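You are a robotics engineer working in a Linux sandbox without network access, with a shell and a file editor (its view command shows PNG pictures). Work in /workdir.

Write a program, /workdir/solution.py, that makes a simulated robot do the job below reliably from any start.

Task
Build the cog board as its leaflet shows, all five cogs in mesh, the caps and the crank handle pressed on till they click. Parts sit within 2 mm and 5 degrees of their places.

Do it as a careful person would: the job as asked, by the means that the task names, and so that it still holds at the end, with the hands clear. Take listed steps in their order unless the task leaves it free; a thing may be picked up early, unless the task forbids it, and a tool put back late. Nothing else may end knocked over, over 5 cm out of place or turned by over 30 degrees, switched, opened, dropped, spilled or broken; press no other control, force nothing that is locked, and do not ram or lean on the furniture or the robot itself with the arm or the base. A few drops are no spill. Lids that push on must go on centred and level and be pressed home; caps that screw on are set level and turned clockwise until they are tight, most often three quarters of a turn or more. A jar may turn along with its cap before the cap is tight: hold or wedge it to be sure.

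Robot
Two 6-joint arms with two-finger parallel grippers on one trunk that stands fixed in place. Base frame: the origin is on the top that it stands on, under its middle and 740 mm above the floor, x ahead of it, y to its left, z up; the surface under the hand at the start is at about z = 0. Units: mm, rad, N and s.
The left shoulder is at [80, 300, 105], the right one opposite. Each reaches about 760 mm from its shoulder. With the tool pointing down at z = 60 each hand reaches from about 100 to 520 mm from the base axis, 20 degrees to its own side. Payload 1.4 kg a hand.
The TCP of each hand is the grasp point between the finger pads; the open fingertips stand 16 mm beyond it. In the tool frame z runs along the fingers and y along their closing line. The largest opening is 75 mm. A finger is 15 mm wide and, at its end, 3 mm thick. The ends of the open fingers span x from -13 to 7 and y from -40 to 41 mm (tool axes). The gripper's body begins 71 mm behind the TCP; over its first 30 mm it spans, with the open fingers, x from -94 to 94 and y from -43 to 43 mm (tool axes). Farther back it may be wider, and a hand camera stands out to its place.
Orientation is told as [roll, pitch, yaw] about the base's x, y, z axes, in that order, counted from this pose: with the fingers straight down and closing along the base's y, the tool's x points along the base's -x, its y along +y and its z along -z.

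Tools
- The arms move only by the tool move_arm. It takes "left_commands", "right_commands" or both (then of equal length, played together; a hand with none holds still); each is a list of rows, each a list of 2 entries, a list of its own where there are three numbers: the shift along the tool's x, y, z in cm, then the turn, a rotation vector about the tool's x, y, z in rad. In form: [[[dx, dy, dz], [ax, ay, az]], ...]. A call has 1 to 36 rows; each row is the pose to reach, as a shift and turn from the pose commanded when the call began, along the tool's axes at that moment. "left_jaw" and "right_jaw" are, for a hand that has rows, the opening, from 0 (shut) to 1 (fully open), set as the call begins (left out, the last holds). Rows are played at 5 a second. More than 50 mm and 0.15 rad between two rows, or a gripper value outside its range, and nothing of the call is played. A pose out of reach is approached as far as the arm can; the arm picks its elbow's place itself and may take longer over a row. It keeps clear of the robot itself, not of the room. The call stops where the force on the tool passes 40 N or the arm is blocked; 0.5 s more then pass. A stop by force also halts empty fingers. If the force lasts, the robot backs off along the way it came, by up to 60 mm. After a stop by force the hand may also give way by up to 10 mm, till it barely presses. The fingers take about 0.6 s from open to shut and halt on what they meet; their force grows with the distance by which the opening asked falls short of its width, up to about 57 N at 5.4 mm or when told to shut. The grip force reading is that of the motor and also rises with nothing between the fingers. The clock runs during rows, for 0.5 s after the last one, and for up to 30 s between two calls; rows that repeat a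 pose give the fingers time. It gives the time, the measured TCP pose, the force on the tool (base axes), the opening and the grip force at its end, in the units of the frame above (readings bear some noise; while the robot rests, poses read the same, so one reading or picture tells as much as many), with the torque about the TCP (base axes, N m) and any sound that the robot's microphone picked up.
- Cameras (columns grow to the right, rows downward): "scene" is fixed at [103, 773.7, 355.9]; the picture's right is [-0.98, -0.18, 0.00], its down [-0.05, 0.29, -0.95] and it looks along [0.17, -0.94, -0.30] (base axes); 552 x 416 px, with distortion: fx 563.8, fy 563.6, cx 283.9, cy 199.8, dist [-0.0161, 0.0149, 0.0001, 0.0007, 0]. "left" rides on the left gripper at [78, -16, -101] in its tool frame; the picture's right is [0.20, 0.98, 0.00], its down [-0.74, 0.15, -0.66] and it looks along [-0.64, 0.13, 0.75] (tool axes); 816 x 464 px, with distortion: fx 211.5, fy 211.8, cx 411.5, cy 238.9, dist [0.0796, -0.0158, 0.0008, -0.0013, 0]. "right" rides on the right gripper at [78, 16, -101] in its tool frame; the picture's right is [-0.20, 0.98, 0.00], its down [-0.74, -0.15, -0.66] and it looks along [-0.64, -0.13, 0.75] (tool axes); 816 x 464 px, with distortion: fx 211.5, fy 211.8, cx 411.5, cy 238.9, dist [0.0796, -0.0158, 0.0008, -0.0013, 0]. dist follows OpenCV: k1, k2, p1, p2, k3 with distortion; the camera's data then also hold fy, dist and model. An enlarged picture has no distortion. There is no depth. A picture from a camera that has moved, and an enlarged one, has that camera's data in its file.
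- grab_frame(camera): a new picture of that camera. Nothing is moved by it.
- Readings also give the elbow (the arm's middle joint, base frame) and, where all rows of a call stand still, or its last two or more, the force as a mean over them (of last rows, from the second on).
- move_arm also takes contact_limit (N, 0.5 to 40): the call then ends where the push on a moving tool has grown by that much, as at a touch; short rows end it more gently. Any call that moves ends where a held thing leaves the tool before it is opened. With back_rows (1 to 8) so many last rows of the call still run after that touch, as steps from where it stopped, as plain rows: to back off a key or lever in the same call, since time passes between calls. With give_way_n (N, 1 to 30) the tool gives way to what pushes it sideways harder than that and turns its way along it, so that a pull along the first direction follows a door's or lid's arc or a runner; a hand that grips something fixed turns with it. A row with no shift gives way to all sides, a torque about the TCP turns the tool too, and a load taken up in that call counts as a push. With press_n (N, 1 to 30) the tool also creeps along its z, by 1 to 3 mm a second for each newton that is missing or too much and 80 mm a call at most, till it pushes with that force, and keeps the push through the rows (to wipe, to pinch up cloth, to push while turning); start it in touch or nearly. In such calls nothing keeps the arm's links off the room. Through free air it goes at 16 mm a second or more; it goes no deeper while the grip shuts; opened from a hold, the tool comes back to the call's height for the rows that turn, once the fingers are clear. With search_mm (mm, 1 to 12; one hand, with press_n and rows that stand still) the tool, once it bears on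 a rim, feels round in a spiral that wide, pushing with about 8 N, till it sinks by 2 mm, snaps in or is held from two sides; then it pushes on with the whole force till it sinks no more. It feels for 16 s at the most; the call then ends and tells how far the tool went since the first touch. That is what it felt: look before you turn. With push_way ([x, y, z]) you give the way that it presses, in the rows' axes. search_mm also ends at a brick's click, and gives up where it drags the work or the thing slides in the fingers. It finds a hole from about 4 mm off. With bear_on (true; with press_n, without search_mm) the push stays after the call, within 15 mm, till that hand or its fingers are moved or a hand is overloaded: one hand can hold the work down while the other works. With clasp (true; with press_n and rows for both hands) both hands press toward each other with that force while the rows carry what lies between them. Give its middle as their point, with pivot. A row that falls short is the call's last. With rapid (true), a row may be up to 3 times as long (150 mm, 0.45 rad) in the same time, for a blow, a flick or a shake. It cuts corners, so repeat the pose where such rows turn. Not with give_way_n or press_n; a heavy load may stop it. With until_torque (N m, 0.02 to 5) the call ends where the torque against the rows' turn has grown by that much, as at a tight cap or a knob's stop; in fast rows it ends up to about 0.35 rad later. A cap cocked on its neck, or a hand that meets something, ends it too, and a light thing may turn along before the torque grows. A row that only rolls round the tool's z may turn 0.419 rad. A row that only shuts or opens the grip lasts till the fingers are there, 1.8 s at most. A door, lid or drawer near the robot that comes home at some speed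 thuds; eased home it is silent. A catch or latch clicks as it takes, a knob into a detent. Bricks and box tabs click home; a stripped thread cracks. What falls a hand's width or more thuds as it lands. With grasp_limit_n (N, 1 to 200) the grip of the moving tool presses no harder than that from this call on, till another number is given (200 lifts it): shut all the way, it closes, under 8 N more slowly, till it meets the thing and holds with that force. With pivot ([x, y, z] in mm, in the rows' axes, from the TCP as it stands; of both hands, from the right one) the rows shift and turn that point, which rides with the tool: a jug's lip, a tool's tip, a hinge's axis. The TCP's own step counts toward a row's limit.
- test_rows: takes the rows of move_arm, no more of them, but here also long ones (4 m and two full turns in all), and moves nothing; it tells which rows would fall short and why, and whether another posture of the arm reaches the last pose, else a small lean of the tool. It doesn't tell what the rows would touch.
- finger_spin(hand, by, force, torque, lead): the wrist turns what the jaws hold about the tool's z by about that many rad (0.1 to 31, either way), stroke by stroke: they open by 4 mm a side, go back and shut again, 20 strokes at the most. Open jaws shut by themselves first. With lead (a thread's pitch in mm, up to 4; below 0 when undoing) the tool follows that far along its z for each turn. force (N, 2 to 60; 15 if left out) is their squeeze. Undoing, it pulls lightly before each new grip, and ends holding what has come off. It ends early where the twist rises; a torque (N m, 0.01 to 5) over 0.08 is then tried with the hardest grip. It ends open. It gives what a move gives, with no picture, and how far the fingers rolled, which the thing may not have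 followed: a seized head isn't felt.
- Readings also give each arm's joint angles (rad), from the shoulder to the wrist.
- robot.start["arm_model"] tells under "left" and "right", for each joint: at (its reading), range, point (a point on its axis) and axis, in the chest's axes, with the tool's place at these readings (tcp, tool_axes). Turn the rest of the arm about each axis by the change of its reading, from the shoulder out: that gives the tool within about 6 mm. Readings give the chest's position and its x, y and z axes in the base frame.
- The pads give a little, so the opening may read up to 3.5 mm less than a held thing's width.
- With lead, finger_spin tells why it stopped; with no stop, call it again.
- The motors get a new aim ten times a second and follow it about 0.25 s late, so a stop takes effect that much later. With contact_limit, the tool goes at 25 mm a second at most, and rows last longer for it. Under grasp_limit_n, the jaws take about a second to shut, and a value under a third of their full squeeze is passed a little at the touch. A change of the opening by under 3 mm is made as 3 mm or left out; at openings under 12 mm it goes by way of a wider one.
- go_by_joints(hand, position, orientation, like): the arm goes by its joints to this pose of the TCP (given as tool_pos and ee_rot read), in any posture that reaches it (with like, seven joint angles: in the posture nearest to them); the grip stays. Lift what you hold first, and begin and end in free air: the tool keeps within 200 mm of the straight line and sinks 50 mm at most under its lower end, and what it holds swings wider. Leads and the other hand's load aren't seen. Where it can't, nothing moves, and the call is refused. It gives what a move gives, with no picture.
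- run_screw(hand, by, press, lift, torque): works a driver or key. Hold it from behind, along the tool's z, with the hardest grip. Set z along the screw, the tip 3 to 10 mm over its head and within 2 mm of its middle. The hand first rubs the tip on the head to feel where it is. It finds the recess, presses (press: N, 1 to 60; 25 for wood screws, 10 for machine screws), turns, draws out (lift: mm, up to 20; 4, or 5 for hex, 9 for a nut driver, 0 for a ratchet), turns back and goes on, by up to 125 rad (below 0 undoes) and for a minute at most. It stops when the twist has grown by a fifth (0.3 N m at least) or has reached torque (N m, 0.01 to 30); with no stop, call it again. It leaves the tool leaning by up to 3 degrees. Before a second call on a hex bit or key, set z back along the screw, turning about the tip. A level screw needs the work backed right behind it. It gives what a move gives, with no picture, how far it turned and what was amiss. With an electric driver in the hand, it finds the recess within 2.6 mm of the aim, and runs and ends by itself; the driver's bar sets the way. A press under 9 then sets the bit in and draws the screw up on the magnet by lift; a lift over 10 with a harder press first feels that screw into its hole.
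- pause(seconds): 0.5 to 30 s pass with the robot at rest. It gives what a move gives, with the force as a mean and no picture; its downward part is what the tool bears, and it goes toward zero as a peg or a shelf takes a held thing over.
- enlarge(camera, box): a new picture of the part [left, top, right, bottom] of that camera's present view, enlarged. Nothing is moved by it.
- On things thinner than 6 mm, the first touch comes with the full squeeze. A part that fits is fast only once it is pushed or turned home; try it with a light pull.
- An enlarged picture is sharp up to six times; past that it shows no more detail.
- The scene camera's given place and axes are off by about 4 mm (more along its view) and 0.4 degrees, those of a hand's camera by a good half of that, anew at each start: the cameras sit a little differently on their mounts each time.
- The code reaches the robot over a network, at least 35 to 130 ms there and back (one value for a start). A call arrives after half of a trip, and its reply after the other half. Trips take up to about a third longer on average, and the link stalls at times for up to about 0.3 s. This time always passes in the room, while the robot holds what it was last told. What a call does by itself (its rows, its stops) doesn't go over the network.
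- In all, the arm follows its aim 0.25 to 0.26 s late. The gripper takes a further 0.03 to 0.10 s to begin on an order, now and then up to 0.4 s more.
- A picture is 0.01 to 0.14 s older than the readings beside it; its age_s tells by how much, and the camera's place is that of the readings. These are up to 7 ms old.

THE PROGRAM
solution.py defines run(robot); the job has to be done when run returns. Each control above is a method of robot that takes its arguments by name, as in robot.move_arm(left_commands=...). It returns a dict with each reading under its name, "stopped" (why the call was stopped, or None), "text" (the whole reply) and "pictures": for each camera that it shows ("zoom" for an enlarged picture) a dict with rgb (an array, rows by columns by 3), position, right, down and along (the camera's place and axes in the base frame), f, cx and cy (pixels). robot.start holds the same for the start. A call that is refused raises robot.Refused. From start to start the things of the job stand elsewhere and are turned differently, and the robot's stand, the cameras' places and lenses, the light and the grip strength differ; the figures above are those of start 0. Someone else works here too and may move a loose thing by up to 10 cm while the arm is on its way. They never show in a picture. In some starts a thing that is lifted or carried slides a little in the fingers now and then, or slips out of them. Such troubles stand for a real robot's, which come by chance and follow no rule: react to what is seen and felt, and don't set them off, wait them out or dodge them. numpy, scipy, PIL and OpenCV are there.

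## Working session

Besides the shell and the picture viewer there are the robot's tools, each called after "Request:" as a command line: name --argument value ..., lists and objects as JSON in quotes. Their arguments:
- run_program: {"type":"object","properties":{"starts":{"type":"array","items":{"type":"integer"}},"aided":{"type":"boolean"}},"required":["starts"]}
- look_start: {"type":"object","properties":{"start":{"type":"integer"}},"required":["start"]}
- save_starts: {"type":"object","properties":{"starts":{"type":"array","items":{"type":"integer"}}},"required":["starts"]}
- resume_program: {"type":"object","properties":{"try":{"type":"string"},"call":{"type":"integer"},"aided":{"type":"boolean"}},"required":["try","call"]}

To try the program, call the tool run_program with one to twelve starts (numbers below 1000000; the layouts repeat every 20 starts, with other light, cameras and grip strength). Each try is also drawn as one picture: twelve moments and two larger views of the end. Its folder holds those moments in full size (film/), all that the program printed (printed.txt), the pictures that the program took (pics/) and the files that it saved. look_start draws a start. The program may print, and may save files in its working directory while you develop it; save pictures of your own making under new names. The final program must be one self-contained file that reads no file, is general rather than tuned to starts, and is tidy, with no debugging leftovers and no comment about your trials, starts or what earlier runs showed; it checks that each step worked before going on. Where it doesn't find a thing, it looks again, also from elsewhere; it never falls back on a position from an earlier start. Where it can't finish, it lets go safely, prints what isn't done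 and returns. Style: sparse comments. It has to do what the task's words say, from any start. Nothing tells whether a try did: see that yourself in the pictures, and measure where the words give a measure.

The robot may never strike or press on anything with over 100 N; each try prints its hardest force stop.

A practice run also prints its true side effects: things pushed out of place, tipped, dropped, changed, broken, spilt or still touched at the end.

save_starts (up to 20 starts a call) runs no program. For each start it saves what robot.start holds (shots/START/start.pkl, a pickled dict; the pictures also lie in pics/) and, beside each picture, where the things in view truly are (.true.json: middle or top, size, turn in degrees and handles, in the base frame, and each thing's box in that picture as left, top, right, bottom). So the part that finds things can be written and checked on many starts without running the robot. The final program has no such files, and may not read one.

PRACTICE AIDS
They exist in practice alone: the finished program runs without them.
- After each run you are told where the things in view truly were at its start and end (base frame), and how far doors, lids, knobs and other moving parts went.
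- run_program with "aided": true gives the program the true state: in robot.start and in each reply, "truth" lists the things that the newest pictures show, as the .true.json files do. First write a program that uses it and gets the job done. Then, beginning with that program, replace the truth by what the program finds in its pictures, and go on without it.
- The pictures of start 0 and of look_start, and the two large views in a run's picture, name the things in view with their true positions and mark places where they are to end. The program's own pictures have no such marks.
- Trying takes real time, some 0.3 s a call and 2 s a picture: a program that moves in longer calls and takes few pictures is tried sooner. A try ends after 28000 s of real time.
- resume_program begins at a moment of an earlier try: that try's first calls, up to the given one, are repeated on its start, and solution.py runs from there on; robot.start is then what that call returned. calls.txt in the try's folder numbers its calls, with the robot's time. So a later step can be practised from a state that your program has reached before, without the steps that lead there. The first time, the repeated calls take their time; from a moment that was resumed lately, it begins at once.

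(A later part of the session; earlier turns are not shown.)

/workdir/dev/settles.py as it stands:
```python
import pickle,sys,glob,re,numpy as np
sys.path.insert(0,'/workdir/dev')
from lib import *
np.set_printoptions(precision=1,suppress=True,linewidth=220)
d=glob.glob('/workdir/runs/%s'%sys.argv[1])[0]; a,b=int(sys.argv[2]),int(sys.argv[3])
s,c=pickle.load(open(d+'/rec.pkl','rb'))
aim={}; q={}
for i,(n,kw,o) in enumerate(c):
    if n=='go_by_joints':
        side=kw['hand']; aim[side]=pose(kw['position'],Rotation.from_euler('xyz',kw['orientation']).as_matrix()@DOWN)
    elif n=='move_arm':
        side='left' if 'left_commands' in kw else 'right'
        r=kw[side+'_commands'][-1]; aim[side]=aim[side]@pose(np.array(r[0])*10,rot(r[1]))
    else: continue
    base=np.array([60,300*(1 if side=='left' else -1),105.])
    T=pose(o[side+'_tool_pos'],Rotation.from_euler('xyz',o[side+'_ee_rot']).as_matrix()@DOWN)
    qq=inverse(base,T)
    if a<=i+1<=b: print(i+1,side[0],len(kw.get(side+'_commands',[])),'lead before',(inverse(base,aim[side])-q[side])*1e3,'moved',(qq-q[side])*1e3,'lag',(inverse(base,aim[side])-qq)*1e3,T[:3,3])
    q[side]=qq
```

```bash
cd /workdir && f() { sed -n "$2" runs/020_start$1/log.txt | grep -v '] board\|] lower\|] dipped\|] miss' | cut -c1-190 | head -${3:-30}; echo; }; f 100 '/TESTDROP cap/,+6p' 8; f 100 '/===== cap over the orange/,$p' 34;  f 100 '/===== cap over the yellow/,/===== cap over the blue/p' 40
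```

```text
[231 280s] TESTDROP cap over the red cog [249.28 237.21  55.  ] 0
[233 283s] SETBACK test drop
[239 290s] route cap 1.3 left 90 0.15 [107.54 465.39   2.  ]
[241 295s] SETBACK the cap is not where it was
[245 301s] route cap 1.6 left 15 0.15 [375.15 237.19   2.  ]
[248 304s] measure cap 0.97 [142] [370.27 237.53   4.48] lean 0.2 [0.06 0.27 0.5 ]
[250 306s] measure cap 0.93 [184] [369.39 237.05   4.19] lean 0.2 [0.05 0.07 0.3 ]

[362 448s] ===== cap over the orange cog
[377 461s] route cap 17.0 left 345 0.30 [238.99 203.52  11.99]
[380 465s] measure cap 0.73 [149] [234.88 207.2    4.91] lean 0.7 [0.08 0.32 0.61]
[380 465s] measure cap 0.80 [152] [227.1  209.4   15.78] lean 103.9 [0.1  0.28 0.59]
[380 465s] measure cap 0.65 [163] [217.63 200.83  30.4 ] lean 83.3 [0.11 0.43 0.88]
[380 465s] measure cap 0.97 [152] [238.56 204.02  14.54] lean 89.4 [0.11 0.36 0.57]
[380 465s] measure cap 0.89 [152] [233.53 204.98  21.19] lean 157.7 [0.12 0.33 0.59]
[385 465s] route cap 19.8 left 330 0.00 [238.56 204.02  14.54]
[388 468s] measure cap 0.70 [130] [231.52 206.84   5.37] lean 0.6 [0.09 0.36 0.87]
[388 468s] measure cap 0.67 [134] [225.49 209.59  15.82] lean 109.7 [0.1  0.34 0.8 ]
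[388 468s] measure cap 0.67 [139] [221.41 201.78  27.57] lean 95.6 [0.09 0.46 1.29]
[388 468s] measure cap 0.96 [133] [236.84 204.06  13.93] lean 89.0 [0.09 0.33 0.78]
[388 468s] measure cap 0.73 [130] [230.51 206.91  18.7 ] lean 174.9 [0.09 0.37 1.53]
[391 472s] measure cap 0.95 [185] [237.28 203.31  13.83] lean 89.4 [0.07 0.13 0.36]
[393 474s] grip cap 18.30 [-7.19 -0.01  8.49]
[395 477s] SETBACK there is no free place for the cap
[401 484s] SETBACK there is no free place for the cap
[407 492s] SETBACK there is no free place for the cap
[413 499s] SETBACK there is no free place for the cap
[419 506s] SETBACK there is no free place for the cap
[425 513s] SETBACK there is no free place for the cap
[431 521s] SETBACK there is no free place for the cap
[437 528s] SETBACK there is no free place for the cap
[443 536s] SETBACK there is no free place for the cap
[449 543s] SETBACK there is no free place for the cap
[455 550s] SETBACK there is no free place for the cap
[461 558s] SETBACK there is no free place for the cap

[274 334s] ===== cap over the yellow cog
[274 334s] route cap 2.1 left 30 0.30 [310.1  236.13   2.  ]
[277 338s] measure cap 0.97 [150] [310.35 237.64   5.25] lean 0.1 [0.06 0.23 0.42]
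[279 341s] measure cap 0.95 [186] [309.97 237.58   5.21] lean 0.1 [0.05 0.07 0.3 ]
[281 344s] grip cap 18.30 [ 3.02 -0.52 19.65]
[284 350s] load cap 0.93 [76] surprise 0.2 [ 0.28  0.03 -0.01  0.   -0.03 -0.02] [0.09 0.09 0.41]
[287 352s] load cap 0.89 [104] surprise 0.1 [ 0.04 -0.02 -0.04 -0.04 -0.03  0.15] [0.08 0.08 0.37]
[288 354s] settled [19.81 36.26 62.54] peg [19.53 37.14]
[290 356s] engaged [20.01 36.3  55.5 ]
[292 359s] press 3 [20.03 35.99 51.01] [-0.4  1.   0.1] []
[303 375s] settled [20.31 38.18 77.13] peg [19.53 37.14]
[305 378s] engaged [19.6  37.42 66.84]
[306 380s] press 5 [19.69 37.49 82.13] [-0.9 -1.6  3.9] []
[307 381s] press 10 [19.92 37.71 81.77] [-0.4 -0.4  9.2] []
[308 382s] REPLY None ['heard: snap'] 0.00
[308 382s] press 15 [19.99 38.03 80.51] [-0.2 -1.2 12.2] ['heard: snap']
[310 385s] ===== cap over the blue cog
```

```bash
cd /workdir && f() { sed -n "$2" runs/020_start$1/log.txt | grep -v '] board\|] lower\|] dipped\|] miss' | cut -c1-190 | head -${3:-30}; echo; }; f 105 '/===== red/,/===== yellow/p' 30;  f 105 '/===== cap over the red/,$p' 60; python3 dev/settles.py 020_start105 50 62
```

```text
[36 48s] ===== red cog
[36 48s] route red cog 1.8 left 15 0.15 [276.41 149.69   2.3 ]
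[39 54s] measure red cog 0.99 [610] [276.21 151.97   4.05] lean 0.2 [0.02 0.06 0.13]
[39 54s] pin 6 [-0.5  -0.46  1.  ]
[39 54s] route red cog 2.5 left 270 0.00 [276.21 151.97   4.05]
[42 60s] measure red cog 0.98 [627] [275.34 148.11   4.54] lean 0.1 [0.02 0.05 0.13]
[42 60s] pin 6 [-0.5 -0.5  1. ]
[44 63s] measure red cog 0.07 [534] [275.31 145.37   4.81] lean 0.0 [0.18 0.21 0.62]
[44 63s] SETBACK the red cog is not between the fingers
[48 70s] route red cog 3.0 left 225 0.15 [275.34 148.11   4.54]
[51 74s] measure red cog 0.98 [613] [304.91 135.41   4.51] lean 0.1 [0.03 0.06 0.12]
[51 74s] pin 6 [-0.46 -0.46  1.  ]
[51 74s] route red cog 3.0 left 225 0.15 [304.91 135.41   4.51]
[54 76s] measure red cog 0.98 [614] [304.07 135.81   4.35] lean 0.2 [0.02 0.05 0.13]
[54 76s] pin 6 [-0.46 -0.46  1.  ]
[56 79s] measure red cog 0.98 [496] [305.96 134.6    4.13] lean 0.2 [0.03 0.03 0.1 ]
[60 83s] grip red cog 20.90 [ 2.72  0.11 29.78]
[61 85s] REPLY stopped in row 10 (left hand): the held thing left the tool; the commanded pose is now the measured one ['stopped in row 10 (left hand): the held thing left the tool; the comm
[61 85s] SETBACK the left arm was stopped: stopped in row 10 (left hand): the held thing left the tool; the commanded pose is now the measured one
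[68 96s] route red cog 1.9 left 15 0.15 [309.07 133.59   2.3 ]
[71 101s] measure red cog 0.99 [612] [304.88 137.72   3.79] lean 0.2 [0.02 0.06 0.12]
[71 101s] pin 6 [-0.5  -0.46  1.  ]
[71 101s] route red cog 3.5 left 285 0.00 [304.88 137.72   3.79]
[74 107s] measure red cog 0.98 [607] [304.52 134.35   4.27] lean 0.1 [0.02 0.05 0.13]
[74 107s] pin 6 [-0.5 -0.5  1. ]
[76 110s] measure red cog 0.99 [522] [305.42 132.71   3.8 ] lean 0.1 [0.03 0.03 0.1 ]
[78 112s] grip red cog 20.90 [-0.21 -0.79 29.8 ]
[81 119s] load red cog 0.99 [380] surprise 3.6 [-0.42  0.11 -0.53 -0.25 -2.35  3.85] [0.03 0.04 0.12]
[84 121s] load red cog 0.97 [425] surprise 0.4 [-0.11 -0.03  0.17  0.09 -0.16  0.07] [0.03 0.04 0.11]
[88 124s] settled [-8.34 89.71 66.62] peg [-9.04 91.  ]

[251 324s] ===== cap over the red cog
[252 324s] route cap 1.4 left 345 0.15 [254.32 237.24   2.  ]
[256 330s] measure cap 0.97 [141] [249.76 237.81   4.63] lean 0.1 [0.06 0.27 0.51]
[259 333s] measure cap 0.96 [180] [250.24 238.09   4.26] lean 0.1 [0.05 0.07 0.3 ]
[262 336s] grip cap 18.40 [ 1.47  0.57 18.03]
[263 342s] TESTDROP cap over the red cog [259.38 154.45 100.  ] 1.20
[265 344s] SETBACK test drop
[270 354s] route cap 1.6 left 30 0.15 [311.37 236.42   2.  ]
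[273 359s] measure cap 0.96 [137] [309.7  238.82   4.53] lean 0.2 [0.06 0.25 0.52]
[275 362s] measure cap 0.94 [180] [310.28 238.52   4.02] lean 0.1 [0.06 0.07 0.31]
[277 364s] grip cap 18.70 [ 2.46  0.15 19.13]
[280 370s] load cap 0.91 [75] surprise 0.3 [-0.37 -0.06 -0.09 -0.02 -0.    0.12] [0.08 0.09 0.42]
[283 372s] load cap 0.94 [97] surprise 0.3 [ 0.06 -0.03 -0.18  0.01 -0.16  0.13] [0.07 0.08 0.36]
[284 373s] settled [-8.92 89.84 63.17] peg [-9.13 90.97]
[287 377s] engaged [-9.57 91.46 52.67]
[289 380s] press 6 [-10.32  91.52  49.13] [0.1 0.3 4.5] []
[290 381s] press 10 [-10.24  91.7   48.32] [0.8 0.7 7.2] []
[291 382s] REPLY None ['heard: snap'] 18.70
[291 382s] press 13 [-10.21  91.75  47.23] [-0.3  1.7  9.7] ['heard: snap']
[294 386s] ===== cap over the yellow cog
[295 386s] route cap 2.0 left 30 0.30 [280.18 259.25   2.  ]
[298 391s] measure cap 0.63 [148] [280.96 258.98   4.05] lean 0.4 [0.08 0.33 0.63]
[298 391s] measure cap 0.67 [159] [270.43 258.93  29.03] lean 97.3 [0.08 1.07 2.18]
[298 391s] measure cap 0.78 [151] [273.73 255.02  15.05] lean 103.4 [0.1  0.28 0.62]
[298 391s] measure cap 0.97 [152] [285.77 259.21  13.83] lean 89.7 [0.1  0.37 0.57]
[298 391s] measure cap 0.97 [152] [285.74 259.2   13.89] lean 89.8 [0.1  0.34 0.54]
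[299 391s] route cap 13.1 left 15 0.60 [285.77 259.21  13.83]
[302 394s] measure cap 0.85 [178] [279.26 256.36   7.03] lean 0.4 [0.07 0.27 0.43]
[302 394s] measure cap 0.94 [178] [272.84 254.31  13.86] lean 91.9 [0.07 0.23 0.39]
[302 394s] measure cap 0.94 [178] [272.84 254.3   13.87] lean 92.0 [0.07 0.23 0.39]
[302 394s] measure cap 0.97 [178] [284.94 258.25  13.4 ] lean 89.5 [0.07 0.24 0.33]
[302 394s] measure cap 0.96 [178] [284.89 258.24  13.43] lean 89.4 [0.07 0.24 0.34]
[305 397s] measure cap 0.22 [178] [286.18 259.7   13.79] lean 88.1 [0.17 0.18 0.92]
[305 397s] SETBACK the cap is not between the fingers
[310 404s] route cap 14.5 left 15 0.60 [284.94 258.25  13.4 ]
[313 408s] measure cap 0.84 [168] [283.74 258.58   7.48] lean 0.6 [0.07 0.28 0.48]
[313 408s] measure cap 0.96 [169] [277.45 256.56  14.12] lean 91.3 [0.07 0.22 0.39]
[313 408s] measure cap 0.96 [169] [277.42 256.53  14.16] lean 91.3 [0.07 0.22 0.4 ]
[313 408s] measure cap 0.95 [169] [289.52 260.31  13.8 ] lean 89.6 [0.08 0.23 0.35]
[313 408s] measure cap 0.95 [169] [289.49 260.3   13.8 ] lean 89.5 [0.08 0.23 0.35]
[313 408s] route cap 16.0 left 15 -0.35 [277.45 256.56  14.12]
[316 412s] measure cap 0.46 [114] [282.3  258.43   4.58] lean 0.1 [0.1  0.36 1.23]
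[316 412s] measure cap 0.62 [120] [273.99 255.9   15.61] lean 93.3 [0.15 0.24 1.18]
[316 412s] measure cap 0.60 [120] [273.92 255.89  15.84] lean 93.2 [0.16 0.46 2.19]
[316 412s] measure cap 0.96 [120] [288.71 260.42  15.05] lean 88.9 [0.1  0.27 0.94]
[316 412s] measure cap 0.96 [120] [288.72 260.42  14.94] lean 88.8 [0.09 0.27 0.96]
[317 412s] route cap 14.4 left 15 0.60 [288.71 260.42  15.05]
[320 416s] measure cap 0.82 [176] [283.99 258.26   7.28] lean 0.4 [0.07 0.27 0.45]
[320 416s] measure cap 0.97 [176] [277.6  256.25  14.05] lean 91.8 [0.07 0.22 0.38]
[320 416s] measure cap 0.97 [176] [277.61 256.24  14.04] lean 91.7 [0.07 0.22 0.39]
[320 416s] measure cap 0.96 [176] [289.72 260.01  13.61] lean 89.4 [0.07 0.23 0.33]
[320 416s] measure cap 0.97 [176] [289.7  260.01  13.63] lean 89.5 [0.07 0.23 0.33]
[320 416s] route cap 16.1 left 15 -0.35 [277.6  256.25  14.05]
[323 420s] measure cap 0.50 [114] [282.18 258.18   4.98] lean 0.2 [0.1  0.36 1.2 ]
[323 420s] measure cap 0.62 [120] [273.88 255.67  15.91] lean 93.1 [0.15 0.53 2.49]
[323 420s] measure cap 0.62 [120] [273.96 255.64  15.68] lean 93.3 [0.15 0.41 1.93]
[323 420s] measure cap 0.96 [120] [288.75 260.17  14.75] lean 88.6 [0.1  0.27 0.9 ]
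[323 420s] measure cap 0.96 [120] [288.74 260.16  14.83] lean 88.7 [0.09 0.27 0.93]
[323 420s] SETBACK the cap keeps moving
[328 426s] route cap 14.4 left 15 0.60 [288.75 260.17  14.75]

52 l 5 lead before [  30.8  124.7 -137.1   23.5    1.3  -35.5] moved [  25.8  110.1 -112.3   16.5    1.2  -27.7] lag [  5.1  14.7 -24.8   7.    0.1  -7.8] [308.7 141.2 105.1]
55 l 9 lead before [  -2.    55.5  233.7 -288.9    1.7   18.6] moved [  -1.    43.1  220.1 -280.4   -1.3    8.6] lag [-1.  12.4 13.6 -8.5  3.   9.9] [310.  139.7  38.5]
57 l 2 lead before [ -2.8  12.8  18.5 -26.3   3.1  -1.6] moved [ -2.4   3.6   2.  -15.8   0.2   1. ] lag [ -0.3   9.2  16.5 -10.5   2.9  -2.6] [312.  137.4  37. ]
58 l 1 lead before [ -0.   20.    0.    0.  -11.1  34.8] moved [ 0.7  6.6  0.6  0.1 -1.1 17.9] lag [ -0.7  13.4  -0.6  -0.1 -10.   16.9] [310.9 138.4  35. ]
59 l 1 lead before [  0.   16.4   0.    0.  -12.3   0. ] moved [-2.5  4.3  0.9 -1.5  0.4  7.9] lag [  2.5  12.1  -0.9   1.5 -12.6  -7.9] [310.1 138.2  33.6]
60 l 4 lead before [-0. -0.  0.  0.  0.  0.] moved [ 0.7 -0.4 -0.4  0.9  0.  -0.7] lag [-0.7  0.4  0.4 -0.9 -0.   0.7] [310.2 138.4  33.8]
61 l 15 lead before [-251.   160.8 -500.7  353.5   -1.4  -25.4] moved [-102.8    9.2 -351.   339.8   -0.2   -5.9] lag [-148.2  151.6 -149.7   13.7   -1.2  -19.6] [305.9 101.2 117.9]
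62 l 4 lead before [-148.2  151.6 -149.7   13.7   -1.2  -19.6] moved [ 0.8 -1.5  1.3 -1.7 -0.3 -0.5] lag [-149.   153.1 -151.    15.4   -0.9  -19. ] [306.1 101.3 118. ]
```

```bash
cd /workdir; ls; ls dev; wc -l src/*; cat dev/build.sh; cat dev/test.json
```

```text
__pycache__
dev
pics
runs
shots
solution.py
src
start0
all.py
build.sh
dig.py
e1.py
e2.py
e3.py
e4.py
e5.py
ed.py
fr.py
g1.py
g2.pkl
g2.py
g2b.py
g3.py
g4.py
g5.pkl
g5.py
g6.py
g6lib.py
g7.py
g8.py
g9.py
kin.py
lags.py
lib.py
log5.pkl
log6_13.pkl
log6_6.pkl
m.png
m1.py
m2.png
m2.py
mont.py
replay.py
scenes0.png
scenes1.png
selfcol.pkl
settles.py
shape.py
shape0.pkl
shape1.pkl
src_019
survey.py
t.py
t2.py
t3.py
t4.py
t5.py
test.json
vis0.py
  141 src/a_geom.py
  463 src/b_vision.py
  329 src/c_arm.py
  288 src/d_eyes.py
  533 src/e_job.py
   82 src/z_debug.py
 1836 total
#!/bin/bash
cd /workdir
if [ "$1" = final ]; then cat src/[a-y]_*.py | grep -v '#dbg$' > solution.py; else cat src/[a-z]_*.py > solution.py; fi
python3 -m py_compile solution.py && wc -l solution.py
{"100": {"drop": {"1": [0.0, 65, 0, 0], "5": [0.0, 55, 0, 0], "10": [0.0, 75, 0, 0]}, "weak": ["6", "10"]},
 "101": {"drop": {"6": [0.0, 90, 1.1, 0], "10": [0.0, 100, 0.8, 0]}, "blind": {"2": 1}},
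 "102": {"drop": {"2": [0.35, 115, 0, 0], "8": [0.3, 110, 1.1, 1.57], "10": [0.3, 120, 0.8, -1.57]}},
 "103": {"drop": {"3": [0.6, 115, 0, 0], "7": [0.8, 110, 0.3, 0]}, "weak": ["9"]},
 "104": {"drop": {"4": [0.75, 115, 0, 0], "9": [0.2, 110, 1.2, -1.0], "10": [0.6, 125, 0.3, 0]}},
 "105": {"drop": {"0": [0.55, 115, 0, 0], "5": [0.3, 100, 1.2, 0.7]}, "blind": {"3": 3}}}
```

```bash
cd /workdir; cat src/a_geom.py src/b_vision.py
```

```text
"""Builds the cog board: five cogs in mesh, five caps and the crank handle."""
import cv2
import numpy as np
from scipy.spatial import ConvexHull
from scipy.spatial.transform import Rotation

PI = np.pi
DOWN = np.diag([-1.0, 1.0, -1.0])
PADS = np.array([0.0, 0.0, 9.0])
norm = np.linalg.norm


# ---------------------------------------------------------------- poses

def rot(v):
    return cv2.Rodrigues(np.array(v, float))[0]


def rotvec(R):
    return cv2.Rodrigues(np.ascontiguousarray(R[:3, :3]))[0].ravel()


def pose(p=(0, 0, 0), R=None):
    T = np.eye(4)
    T[:3, 3] = p
    if R is not None:
        T[:3, :3] = R
    return T


def spin(yaw, p=(0, 0, 0)):
    return pose(p, rot([0, 0, yaw]))


def inv(T):
    return pose(-T[:3, :3].T @ T[:3, 3], T[:3, :3].T)


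def apply(T, X):
    return np.asarray(X, float) @ T[:3, :3].T + T[:3, 3]


def nudge(T, d):
    return pose(T[:3, 3] + d[:3], rot(d[3:]) @ T[:3, :3])


def between(A, B):
    """The shift and turn d with nudge(A, d) == B."""
    turn = Rotation.from_matrix(B[:3, :3] @ A[:3, :3].T).as_rotvec()
    return np.r_[B[:3, 3] - A[:3, 3], turn]


def raised(T, h):
    return pose([0, 0, h]) @ T


def apart(A, B):
    return norm(A[:2, 3] - B[:2, 3])


def bearing(v):
    return np.arctan2(v[1], v[0])


def heading(T):
    return bearing(T[:, 0])


def lean(T):
    return np.arccos(np.clip(T[2, 2], -1, 1))


def wrap(a, period=2 * PI):
    return (a + period / 2) % period - period / 2


def slant(tool, part):
    """The angle between the fingers and a part's axis."""
    return np.arccos(np.clip(-tool[:3, 2] @ part[:3, 2], -1, 1))


def squared(grasp, limit=PI):
    """A part's pose in the tool once the pads have centred and squared it, slanting by `limit` at most."""
    axis = grasp[:3, 2]
    angle = np.clip(np.arctan2(axis[0], -axis[2]), -limit, limit)
    wanted = np.array([np.sin(angle), 0, -np.cos(angle)])
    turn = np.cross(axis, wanted)
    R = rot(turn * np.arctan2(norm(turn), axis @ wanted) / (norm(turn) + 1e-9))
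    T = pose(PADS, R) @ pose(-PADS) @ grasp
    T[1, 3] = 0
    return T


def tool_pose(p, yaw, tilt=0.0):
    """Fingers down at p; a positive tilt points them away from the camera."""
    return pose(p, rot([0, 0, yaw]) @ rot([0, -tilt, 0]) @ DOWN)


# ---------------------------------------------------------------- arm geometry

LINKS = [([0, 0, 0], 2), ([19.5, 0, 0], 1), ([0, 0, 264], 1),
         ([-59.9, 0, 245.35], 1), ([-0.26, 0, 73.7], 0), ([0, 0, 0], 2)]
FLANGE = pose([-44.05, 0, -166.4], DOWN)
LOW = np.array([-2.5, -1.5, 0.08, -1.5, -1.5, -2.02])
HIGH = np.array([2.5, 2.0, 3.0, 1.5, 1.5, 2.02])


def forward(base, q, frames=False):
    T, chain = pose(base), []
    for j, (shift, axis) in enumerate(LINKS):
        turn = rot(np.eye(3)[axis] * q[j])
        T = T @ pose(shift, rot([0, -PI, 0]) @ turn if j == 4 else turn)
        chain.append(T)
    T = T @ FLANGE
    return (T, chain) if frames else T


def jacobian(base, q):
    T, chain = forward(base, q, True)
    axes = np.array([F[:3, link[1]] for F, link in zip(chain, LINKS)])
    arms = T[:3, 3] - np.array([F[:3, 3] for F in chain])
    return np.vstack([np.cross(axes, arms).T, axes.T])


def inverse(base, T):
    """Joint angles for a tool pose (elbow up), or None out of reach."""
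    W = T @ inv(FLANGE)
    x, y, z = W[:3, 3] - base
    swing = np.arctan2(y, x)
    R = rot([0, 0, -swing]) @ W[:3, :3]
    pitch = np.arctan2(R[0, 2], R[2, 2])
    x, _, z = np.array([np.hypot(x, y) - 19.5, 0, z]) + rot([0, pitch, 0]) @ LINKS[4][0]
    upper, fore = 264.0, np.hypot(59.9, 245.35)
    cosine = (x * x + z * z - upper ** 2 - fore ** 2) / (2 * upper * fore)
    if abs(cosine) > 0.995:
        return None
    bend = np.arccos(cosine)
    shoulder = np.arctan2(x, z) - np.arctan2(fore * np.sin(bend), upper + fore * cosine)
    elbow = bend + np.arctan2(59.9, 245.35)
    return np.array([swing, shoulder, elbow, wrap(pitch + PI - shoulder - elbow),
                     -np.arcsin(R[1, 2]), np.arctan2(R[1, 0], R[1, 1])])


# ---------------------------------------------------------------- shapes

def ring(r, z, centre=(0, 0), n=36):
    a = np.arange(n) * 2 * PI / n
    return np.c_[centre[0] + r * np.cos(a), centre[1] + r * np.sin(a), np.full(n, float(z))]


def lathe(profile, centre=(0, 0), n=36):
    return np.array([ring(r, z, centre, n) for r, z in profile])


def slab(half_x, half_y, z0, z1, fillet, y=0.0):
    rings = []
    for a in np.array([0, 1, 2, 2, 3, 4]) * PI / 4:
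        r = max(fillet * np.sin(a), 0.01)
        z = (z0 + fillet if len(rings) < 3 else z1 - fillet) - fillet * np.cos(a)
        edge = []
        for k, signs in enumerate([(1, 1), (-1, 1), (-1, -1), (1, -1)]):
            t = PI / 2 * (k + np.arange(4) / 3)
            edge += list(np.multiply(signs, [half_x - fillet, half_y - fillet]) + r * np.c_[np.cos(t), np.sin(t)])
        edge = np.array(edge) + [0, y]
        ahead = np.roll(edge, -1, 0)
        points = [p + (q - p) * s for k, (p, q) in enumerate(zip(edge, ahead))
                  for s in (np.arange(16) / 16 if k % 4 == 3 else [0])]
        rings.append(np.c_[points, np.full(len(points), z)])
    return np.array(rings)


def gear(teeth):
    pitch = 2.5 * teeth
    root = pitch - 6.1
    flank = [(np.sqrt(root ** 2 - 3.35 ** 2), 3.35), (pitch + 0.3, 3.12), (pitch + 4.4, 1.08)]
    tooth = [(x, -y, 0) for x, y in flank] + [(x, y, 0) for x, y in flank[::-1]]
    tooth.append((root * np.cos(PI / teeth), root * np.sin(PI / teeth), 0))
    edge = np.vstack([apply(spin(2 * PI * k / teeth), tooth) for k in range(teeth)])
    return np.array([edge - [0, 0, 0.3], edge + [0, 0, DISC]])


def hull(points):
    planes = ConvexHull(np.reshape(points, (-1, 3))).equations
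    return np.unique(planes.round(4), axis=0)


class Mesh:
    """Closed solids, each given as a stack of rings."""

    def __init__(self, *solids):
        points, quads, edges, normals, spots, self.lids = [], [], [], [], [], []
        first = face = 0
        for solid in solids:
            m, n, _ = solid.shape
            flat = solid.reshape(-1, 3)
            index = first + np.arange(m * n).reshape(m, n)
            ahead = np.roll(index, -1, 1)
            quad = np.stack([index[:-1], ahead[:-1], ahead[1:], index[1:]], -1).reshape(-1, 4)
            corner = flat[quad - first]
            normals += [np.cross(corner[:, 2] - corner[:, 0], corner[:, 3] - corner[:, 1]), [[0, 0, -1], [0, 0, 1]]]
            spots += [corner.mean(1), [solid[0, 0], solid[-1, 0]]]
            side = face + np.arange((m - 1) * n).reshape(m - 1, n)
            face += side.size + 2
            tier = np.vstack([np.full(n, face - 2), side, np.full(n, face - 1)])
            edges += [np.stack([index, ahead, tier[1:], tier[:-1]], -1).reshape(-1, 4),
                      np.stack([index[:-1], index[1:], np.roll(side, 1, 1), side], -1).reshape(-1, 4)]
            points.append(flat)
            quads.append(quad)
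            self.lids += [index[0], index[-1]]
            first += m * n
        self.points, self.quads, self.edges, self.normals, self.spots = map(
            np.vstack, (points, quads, edges, normals, spots))

    def mask(self, view, T):
        out = np.zeros(view.valid.shape, np.uint8)
        X = apply(T, self.points)
        u = np.round(np.clip(view.pixels(X), -5000, 5000) * 16).astype(np.int32)
        ahead = X[:, 2] > 10
        for quad in u[self.quads[ahead[self.quads].all(1)]]:
            cv2.fillConvexPoly(out, quad, 1, 8, 4)
        for lid in self.lids:
            if ahead[lid].sum() > 2:
                cv2.fillPoly(out, [u[lid[ahead[lid]]]], 1, 8, 4)
        return out

    def outline(self, view, T):
        """Model points along the silhouette, with their pixels and outward normals."""
        front = ((inv(T)[:3, 3] - self.spots) * self.normals).sum(1) > 0
        X = apply(T, self.points)
        u = view.pixels(X)
        e = self.edges[front[self.edges[:, 2]] != front[self.edges[:, 3]]]
        e = e[(X[e[:, :2], 2] > 20).all(1) & (view.inside(u[e[:, :2]], -300)).all(1)]
        along = u[e[:, 1]] - u[e[:, 0]]
        length = norm(along, axis=1) + 1e-9
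        run = np.r_[0, np.cumsum(length)]
        marks = np.arange(1.5, run[-1], 3.0)
        k = np.searchsorted(run, marks) - 1
        share = ((marks - run[k]) / length[k])[:, None]
        P = self.points[e[k, 0]] * (1 - share) + self.points[e[k, 1]] * share
        n = along[k, ::-1] * [-1, 1] * (np.where(front[e[k, 2]], 1, -1) / length[k])[:, None]
        u = view.pixels(apply(T, P))
        keep = view.inside(u, 5) & (pick(view.valid, u) > 0)
        if keep.any():
            own = self.mask(view, T)
            keep &= (pick(own, u + 2 * n) == 0) & (pick(own, u + 4 * n) == 0)
        return P[keep], u[keep], n[keep]


class Kind:
    """A sort of part: its looks, its bulk and where the fingertips take it."""

    def __init__(self, name, colour, mesh, bulk, width, tips, teeth=0):
        self.name, self.colour, self.width, self.tips, self.teeth = name, colour, width, tips, teeth
        self.mesh, self.bulk = mesh, bulk
        self.layers = [(mesh, colour)]
        self.hulls = [hull(lathe([(r, z0), (r, z1)], (x, 0), 12)) for x, r, z0, z1 in bulk]
        self.radius = max(b[1] for b in bulk)
        self.height = max(b[3] for b in bulk)
        self.upright = [rot([0, 0, k * PI / 3 / teeth]) for k in range(6)] if teeth else [np.eye(3)]
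        self.fallen = [rot(angle * axis) @ turn for axis in ring(1, 0, n=8 if teeth else 16)
                       for angle in ((0.25, 0.55) if teeth else (PI / 2,)) for turn in self.upright[::2]]
        if self.height < 2 * self.radius and not teeth:
            self.fallen.append(DOWN)


def cog(colour, teeth, pin=False):
    solids = [gear(teeth), lathe([(11, DISC), (11, 24.8), (10.6, 25.2)])]
    bulk = [(0, 2.5 * teeth + 4.5, 0, 12), (0, 11.3, 12, 26)] + [(CRANK, 3.6, 12, PIN_TOP)] * pin
    return Kind(colour + " cog", colour, Mesh(*solids), bulk, 22.0, 14.0, teeth)


def fingers(width):
    solids = []
    for side in (1, -1):
        rings = []
        for z, front, back, thick, inner in FINGER:
            P = np.array([(front, inner, z), (front, inner + thick, z),
                          (back, inner + min(thick, 4), z), (back, inner, z)])
            P[:, 1] = side * (P[:, 1] + width / 2)
            rings.append(P[::side])
        solids.append(np.array(rings))
    return solids


def hand_hulls(width):
    return [(PALM_HULL, np.eye(4))] + [(planes, pose([0, side * width / 2, 0]))
                                       for side, planes in FINGER_HULLS]


TIP = 15.3
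FINGER = [(-62, 6.6, -87, 24, 3), (-45, 6.57, -58.4, 18.4, 2.96),
          (-11.75, 6.37, -29.2, 6.93, 0.73), (14.85, 6.36, -5.15, 3.08, -0.17)]
FINGER_HULLS = [(side, hull(solid[k:k + 2])) for side, solid in zip((1, -1), fingers(0)) for k in range(3)]
PALM_HULL = hull([(x, y, z) for x in (-96, 25) for y in (-52, 52) for z in (-200, -60)])

DISC, CRANK, PIN_TOP = 10.7, 26.4, 22.6
BOARD_TOP, SHOULDER, STUD_TOP = 21.0, 48.3, 57.6
BOARD_HALF = np.array([75.0, 165.0])
PEG = [(5, BOARD_TOP), (5, 47.4), (4.2, SHOULDER), (3.35, SHOULDER + 0.01), (3.35, 56), (1.75, STUD_TOP)]
PEG_MESH = Mesh(lathe(PEG, n=20))
BOARD = [(Mesh(slab(*BOARD_HALF, 3, BOARD_TOP, 3.1)), "board"),
         (Mesh(slab(65.1, 7.5, 20, 24.6, 1.2, 152.5)), "red")]
COGS = [cog("red", 16, True), cog("yellow", 8), cog("blue", 14), cog("green", 10), cog("orange", 12)]
CAP = Kind("cap", "white", Mesh(lathe([(10, 0), (10, 12.45), (6, 16.6)])), [(0, 10, 0, 16.5)], 20.0, 3.0)
HANDLE = Kind("handle", "purple", Mesh(lathe([(7.6, 0), (7.6, 12.4), (9, 23.7), (9, 41.7), (6, 46)])),
              [(0, 9, 0, 46)], 18.0, 27.0)
KINDS = COGS + [CAP, HANDLE]
LINKS_BETWEEN_PEGS = [2.5 * (a.teeth + b.teeth) + 1 for a, b in zip(COGS, COGS[1:])]


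# ---------------------------------------------------------------- pictures

# hue, hue tolerance, least and most saturation, least value
COLOURS = {"wood": (34, 15, 0.25, 0.72, 0.25), "red": (358, 14, 0.5, 1, 0.14),
           "yellow": (50, 10, 0.6, 1, 0.2), "blue": (213, 14, 0.55, 1, 0.2),
           "green": (110, 28, 0.42, 1, 0.12), "orange": (21, 10, 0.68, 1, 0.2),
           "purple": (275, 25, 0.35, 1, 0.1), "dark": (0, 200, -1, 0.2, -1)}
BRUSH = np.ones((5, 5), np.uint8)


def pick(image, u):
    return image[np.clip(np.rint(u[..., 1]).astype(int), 0, image.shape[0] - 1),
                 np.clip(np.rint(u[..., 0]).astype(int), 0, image.shape[1] - 1)]


def white_balance(picture):
    """Gains that make the gripper's body, always in view, a neutral grey."""
    image = cv2.GaussianBlur(picture["rgb"].astype(np.float32), (0, 0), 1.5)
    grey = np.median(image[370:450, 350:460].reshape(-1, 3), 0) + 1e-3
    return (grey.mean() / grey * (52 / grey.mean()) ** 0.6).astype(np.float32)


def camera_pose(picture):
    axes = np.c_[picture["right"], picture["down"], picture["along"]]
    return pose(picture["position"], Rotation.from_matrix(axes).as_matrix())


class View:
    """An undistorted, colour-balanced picture."""

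    def __init__(self, picture, gain):
        self.f, self.centre = picture["f"], np.array([picture["cx"], picture["cy"]]) - 0.5
        rgb = picture["rgb"]
        self.size = np.array(rgb.shape[1::-1])
        self.valid = np.ones(rgb.shape[:2], np.uint8)
        if "dist" in picture:
            K = [np.array([[self.f, 0, self.centre[0]], [0, fy, self.centre[1]], [0, 0, 1]])
                 for fy in (picture["fy"], self.f)]
            maps = cv2.initUndistortRectifyMap(K[0], np.array(picture["dist"]), None, K[1],
                                               rgb.shape[1::-1], cv2.CV_32FC1)
            rgb = cv2.remap(rgb, *maps, cv2.INTER_CUBIC)
            y, x = np.indices(rgb.shape[:2])
            near = np.hypot(x - self.centre[0], y - self.centre[1]) < 1.85 * self.f
            self.valid = (near & self.inside(np.dstack(maps), 2)).astype(np.uint8)
        self.image = cv2.GaussianBlur(rgb.astype(np.float32), (0, 0), 0.7) * gain
        self.hsv = cv2.split(cv2.cvtColor(self.image / 255, cv2.COLOR_RGB2HSV))
        self.masks = {}

    def pixels(self, X):
        return X[..., :2] / np.maximum(X[..., 2:], 1e-3) * self.f + self.centre

    def ray(self, u):
        return np.r_[(u - self.centre) / self.f, 1]

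    def inside(self, u, margin):
        return ((u >= margin) & (u < self.size - margin)).all(-1)

    def mask(self, colour):
        if colour not in self.masks:
            h, s, v = self.hsv
            if colour == "board":
                found = self.mask("wood") + self.mask("red") > 0
            elif colour == "white":
                r, g, b = cv2.split(self.image)
                found = (s < 0.17) & (v > 0.4) & (r + b > 1.87 * g)
            else:
                hue, spread, low, high, value = COLOURS[colour]
                found = (np.abs((h - hue + 180) % 360 - 180) < spread) & (s > low) & (s <= high) & (v > value)
                if colour == "dark":
                    found &= v < 0.38
            self.masks[colour] = (found & (self.valid > 0)).astype(np.float32)
        return self.masks[colour]

    def slope(self, blur=0):
        """How fast the colour changes, in shares of the brightness per pixel."""
        image = np.log(self.image + 20)
        image = cv2.GaussianBlur(image, (0, 0), blur) if blur else image
        return np.sqrt((cv2.Sobel(image, -1, 1, 0) ** 2 + cv2.Sobel(image, -1, 0, 1) ** 2).sum(2)) / 8

    def edges(self, u, n, reach, colour, lenient=False):
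        """Offsets along n to the nearest edge of that colour, and which were found."""
        t = np.arange(-reach - 3, reach + 3.01, 0.5)
        grid = (u[:, None] + n[:, None] * t[:, None]).astype(np.float32)

        def across(image):
            return cv2.remap(image, grid[..., 0], grid[..., 1], cv2.INTER_LINEAR, borderMode=cv2.BORDER_REPLICATE)

        line, t = across(self.image), t[6:-6]
        slope = norm(line[:, 7:-5] - line[:, 5:-7], axis=2)
        own = across(self.mask(colour or "wood"))
        if colour:
            drop = np.clip(own[:, 1:-11] - own[:, 11:-1], 0, 1)
            score = np.minimum(slope, 25) * np.maximum(drop, 0.45 * lenient) + 0.02 * slope * (drop > 0.4)
        else:
            score = slope * own[:, 2:-10] * 0.7
        peak = np.zeros(slope.shape, bool)
        peak[:, 1:-1] = (slope[:, 1:-1] >= slope[:, :-2]) & (slope[:, 1:-1] > slope[:, 2:])
        score = score * peak * np.exp(-0.7 * (t / reach) ** 2)
        i, k = np.arange(len(u)), np.clip(score.argmax(1), 1, len(t) - 2)
        a, b, c = slope[i, k - 1], slope[i, k], slope[i, k + 1]
        offset = t[k] + 0.25 * np.clip((a - c) / np.minimum(a - 2 * b + c, -1e-6), -1, 1)
        return offset, (score[i, k] > 2.5) & (pick(self.valid, u + n * (offset[:, None] + 3)) > 0)


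def hidden(X, blockers, margin):
    """Which points (camera frame) lie behind any of the convex blockers."""
    out = np.zeros(len(X), bool)
    for planes, T in blockers:
        normals = planes[:, :3] @ T[:3, :3].T
        room = margin + normals @ T[:3, 3] - planes[:, 3]
        rate = X @ normals.T
        with np.errstate(divide="ignore", invalid="ignore"):
            t = room / rate
        enter = np.where(rate < 0, t, 0).max(1)
        leave = np.where(rate > 0, t, 1).min(1)
        out |= enter < np.minimum(leave, 1)
    return out


class Fit:
    """Pose of a model in the camera frame from its silhouette edges, given a prior."""

    def __init__(self, views, layers, prior, covariance, blockers, reaches, start=None, margin=1.0):
        self.pose = prior if start is None else start
        belief = np.linalg.inv(covariance)
        for reach in reaches:
            matches, seen = self.match(views, layers, blockers, reach, margin)
            P, u, n, f, layer = matches
            for _ in range(3):
                X = apply(self.pose, P)
                miss = ((X[:, :2] / X[:, 2:] - u) * n).sum(1) * X[:, 2]
                pull = np.c_[n, -(X[:, :2] * n).sum(1) / X[:, 2]]
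                J = np.c_[pull, np.cross(X - self.pose[:3, 3], pull)]
                pixel = X[:, 2] / f
                scale = np.maximum(reach / 4, 0.35 * pixel)
                weight = 1 / (1 + (miss / scale) ** 2) / ((0.6 * pixel) ** 2 + 0.04 + (reach / 3) ** 2)
                self.information = J.T @ (J * weight[:, None])
                self.pose = nudge(self.pose, -np.linalg.solve(
                    self.information + belief, J.T @ (weight * miss) + belief @ between(prior, self.pose)))
        agree = np.abs(miss) < 0.3 + 0.6 * pixel
        self.seen = seen
        self.agree = np.bincount(layer[agree], minlength=len(layers))
        self.quality = self.agree.sum() / (seen.sum() + 5)
        self.covariance = np.linalg.inv(self.information + belief)
        shift = between(prior, self.pose)
        self.surprise = np.sqrt(shift @ belief @ shift)

    def match(self, views, layers, blockers, reach, margin):
        found, seen = [np.zeros((0, 9))], np.zeros(len(layers), int)
        for view in views:
            for k, (mesh, colour) in enumerate(layers):
                if colour is None and reach > 2.5:
                    continue
                P, u, n = mesh.outline(view, self.pose)
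                X = apply(self.pose, P)
                free = ~hidden(X, blockers, margin)
                if not free.any():
                    continue
                P, u, n = P[free], u[free], n[free]
                span = np.clip(reach * view.f / np.median(X[free, 2]), 1.5, 45)
                offset, ok = view.edges(u, n, span, colour, reach < 2.2)
                u = (u + n * offset[:, None] - view.centre) / view.f
                found.append(np.c_[P, u, n, np.full(len(P), view.f), np.full(len(P), k)][ok])
                seen[k] += len(P)
        found = np.vstack(found)
        return (found[:, :3], found[:, 3:5], found[:, 5:7], found[:, 7], found[:, 8].astype(int)), seen


# ---------------------------------------------------------------- finding things

def spread(T, sigma):
    """Covariance of a pose whose uncertainties are given along the axes of T."""
    A = np.kron(np.eye(2), T[:3, :3]) * sigma
    return A @ A.T


def hand_mask(view, tool, width):
    palm = np.array([[(25, -52, z), (25, 52, z), (-96, 52, z), (-96, -52, z)] for z in (-125, -60)], float)
    return cv2.dilate(Mesh(palm, *fingers(width)).mask(view, tool), BRUSH)


def guess_board(view, camera, covered):
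    """Rough poses of the board, from a top view of the wood-coloured area."""
    cell = 5.0
    x, y = np.mgrid[0:620:cell, -650:650:cell]
    X = apply(inv(camera), np.dstack([x, y, np.full(x.shape, 17.0)]))
    u = view.pixels(X)
    known = (X[..., 2] > 0) & view.inside(u, 0) & (pick(view.valid, u) > 0) & (pick(covered, u) == 0)
    wood, red = (pick(view.mask(colour), u) * known for colour in ("wood", "red"))
    parts = sum(pick(view.mask(kind.colour), u) for kind in KINDS) > 0
    other = (known & ~parts & (wood == 0)).astype(np.float32)
    offsets = np.dstack(np.mgrid[-42:43, -42:43]) * cell
    found = []
    for yaw in np.arange(60) * PI / 30:
        p = offsets @ rot([0, 0, yaw])[:2, :2]
        out = (np.abs(p) - BOARD_HALF).max(2)
        inside, rim = out < 0, (out > 5) & (out < 25)
        strip = (np.abs(p[..., 0]) < 68) & (np.abs(p[..., 1] - 153) < 12)
        score = sum(cv2.filter2D(image, -1, kernel.astype(np.float32), borderType=cv2.BORDER_CONSTANT)
                    for image, kernel in ((wood, inside - 2.0 * rim - strip), (other, 0.5 * rim - inside), (red, 3 * strip)))
        k = score.argmax()
        found.append((score.flat[k], spin(yaw, [x.flat[k], y.flat[k], 0])))
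    score, best = max(found, key=lambda f: f[0])
    return [best, best @ spin(PI)] if score > 400 else []


def find_pegs(shots):
    """The five pegs in the board's frame, from (view, board pose, covered pixels) triples."""
    x, y = np.mgrid[-55:55:0.6, -150:140:0.6]
    spots = np.dstack([x, y, np.zeros(x.shape)])
    total, count = np.zeros(x.shape), np.zeros(x.shape)
    marks = [(a, r, z) for a in (90, -90) for r, z in ((5, 25), (5, 31), (5, 37), (5, 43), (5, 47), (3.3, 55))]
    marks += [(a, 3.3, 56.3) for a in (-45, 0, 45)] + [(a, 5, BOARD_TOP) for a in (135, 180, 225)]
    for view, T, covered in shots:
        away = (spots - inv(T)[:3, 3]) * [1, 1, 0]
        away /= norm(away, axis=2, keepdims=True)
        slope = view.slope()
        slope = slope / (slope + 0.05)
        scale = view.f / T[2, 3]
        ridge = cv2.GaussianBlur(slope, (0, 0), max(0.2 * scale, 0.4)) - cv2.GaussianBlur(slope, (0, 0), max(scale, 2))
        usable = cv2.erode((view.mask("wood") + view.mask("orange") > 0) & (1 - covered), BRUSH)
        for angle, r, z in marks:
            u = view.pixels(apply(T, spots + away @ rot([0, 0, np.radians(angle)]).T * r + [0, 0, z])).astype(np.float32)
            ok = view.inside(u, 3) & (pick(usable, u) > 0)
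            total += ok * cv2.remap(ridge, u[..., 0], u[..., 1], cv2.INTER_LINEAR)
            count += ok
    score = (total / (count + 10)).astype(np.float32)
    peaks = np.flatnonzero(score == cv2.dilate(score, BRUSH))
    peaks = peaks[np.argsort(-score.flat[peaks])[:120]]
    places, worth = np.c_[x.flat[peaks], y.flat[peaks]], score.flat[peaks]
    step = places[:, None] - places
    chains, value = [[k] for k in range(len(peaks))], worth
    for link in LINKS_BETWEEN_PEGS:
        options = value[:, None] - 0.003 * (norm(step, axis=2) - link) ** 2 - 9 * (step[..., 1] < 10)
        chains = [chains[j] + [k] for k, j in enumerate(options.argmax(0))]
        value = options.max(0) + worth
    return places[chains[value.argmax()]]


def overlap(a, b):
    return (a & b).sum() / max((a | b).sum(), 1)


def centroid(mask):
    m = cv2.moments(mask.astype(np.uint8), True)
    return np.array([m["m10"], m["m01"]]) / max(m["m00"], 1)


def lay_on(view, camera, u, height):
    """Where a pixel's ray meets a level plane."""
    ray = camera[:3, :3] @ view.ray(u)
    return camera[:3, 3] + ray * (height - camera[2, 3]) / min(ray[2], -1e-3)


def find_parts(view, camera, covered, kind, ground, attitudes):
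    """(score, pose) of each patch of colour that has the outline of such a part in one of these attitudes."""
    clear = (view.valid > 0) & (covered == 0)
    colour = ((view.mask(kind.colour) > 0) & clear).astype(np.uint8)
    colour = cv2.morphologyEx(colour, cv2.MORPH_CLOSE, np.ones((3, 3), np.uint8))
    _, labels, stats, middles = cv2.connectedComponentsWithStats(colour)
    centre = np.array([0, 0, 0.45 * kind.height])
    found = []
    for k in np.flatnonzero(stats[1:, 4] > 25) + 1:
        level = ground(lay_on(view, camera, middles[k], centre[2]))
        p = lay_on(view, camera, middles[k], level + centre[2])
        size = stats[k, 4] * (apply(inv(camera), p)[2] / view.f) ** 2 / (4 * kind.radius * max(kind.radius, centre[2]))
        if not (0 < p[0] < 580 and abs(p[1]) < 720 and 0.15 < size < 3):
            continue
        patch, tries, shift = labels == k, [], np.zeros(3)
        for R in attitudes:
            height = level - ((kind.mesh.points - centre) @ R[2]).min()
            p = lay_on(view, camera, middles[k], height)
            for _ in range(3 if not tries else 1 if R[2, 2] > 0.999 else 2):
                T = pose(p + shift - R @ centre, R)
                whole = kind.mesh.mask(view, inv(camera) @ T) > 0
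                shown = whole & clear
                if shown.any():
                    shift = shift + p - lay_on(view, camera, centroid(shown), height)
            tries.append((overlap(shown, patch) * min(0.3 + shown.sum() / (whole.sum() + 1), 1), T))
        score, T = max(tries, key=lambda t: t[0])
        if score > 0.45:
            found.append((score, T))
    return found


def turn_to_pin(view, T, trust=0.0):
    """The red cog's pose turned by whole teeth so that its x axis runs through the pin."""
    turns = [T @ spin(k * PI / 8) for k in range(16)]
    probe = [(CRANK + dx, dy, z) for dx in (-1.5, 1.5) for dy in (-1.5, 1.5) for z in (15, 17.5, 20)]
    wood = view.mask("wood") - 0.5 * view.mask("red")
    scores = [pick(wood, view.pixels(apply(turn, probe))).mean() for turn in turns]
    scores[0] += trust
    note("pin", np.argmax(scores), np.sort(scores)[-3:])  #dbg
    return turns[np.argmax(scores)]
```

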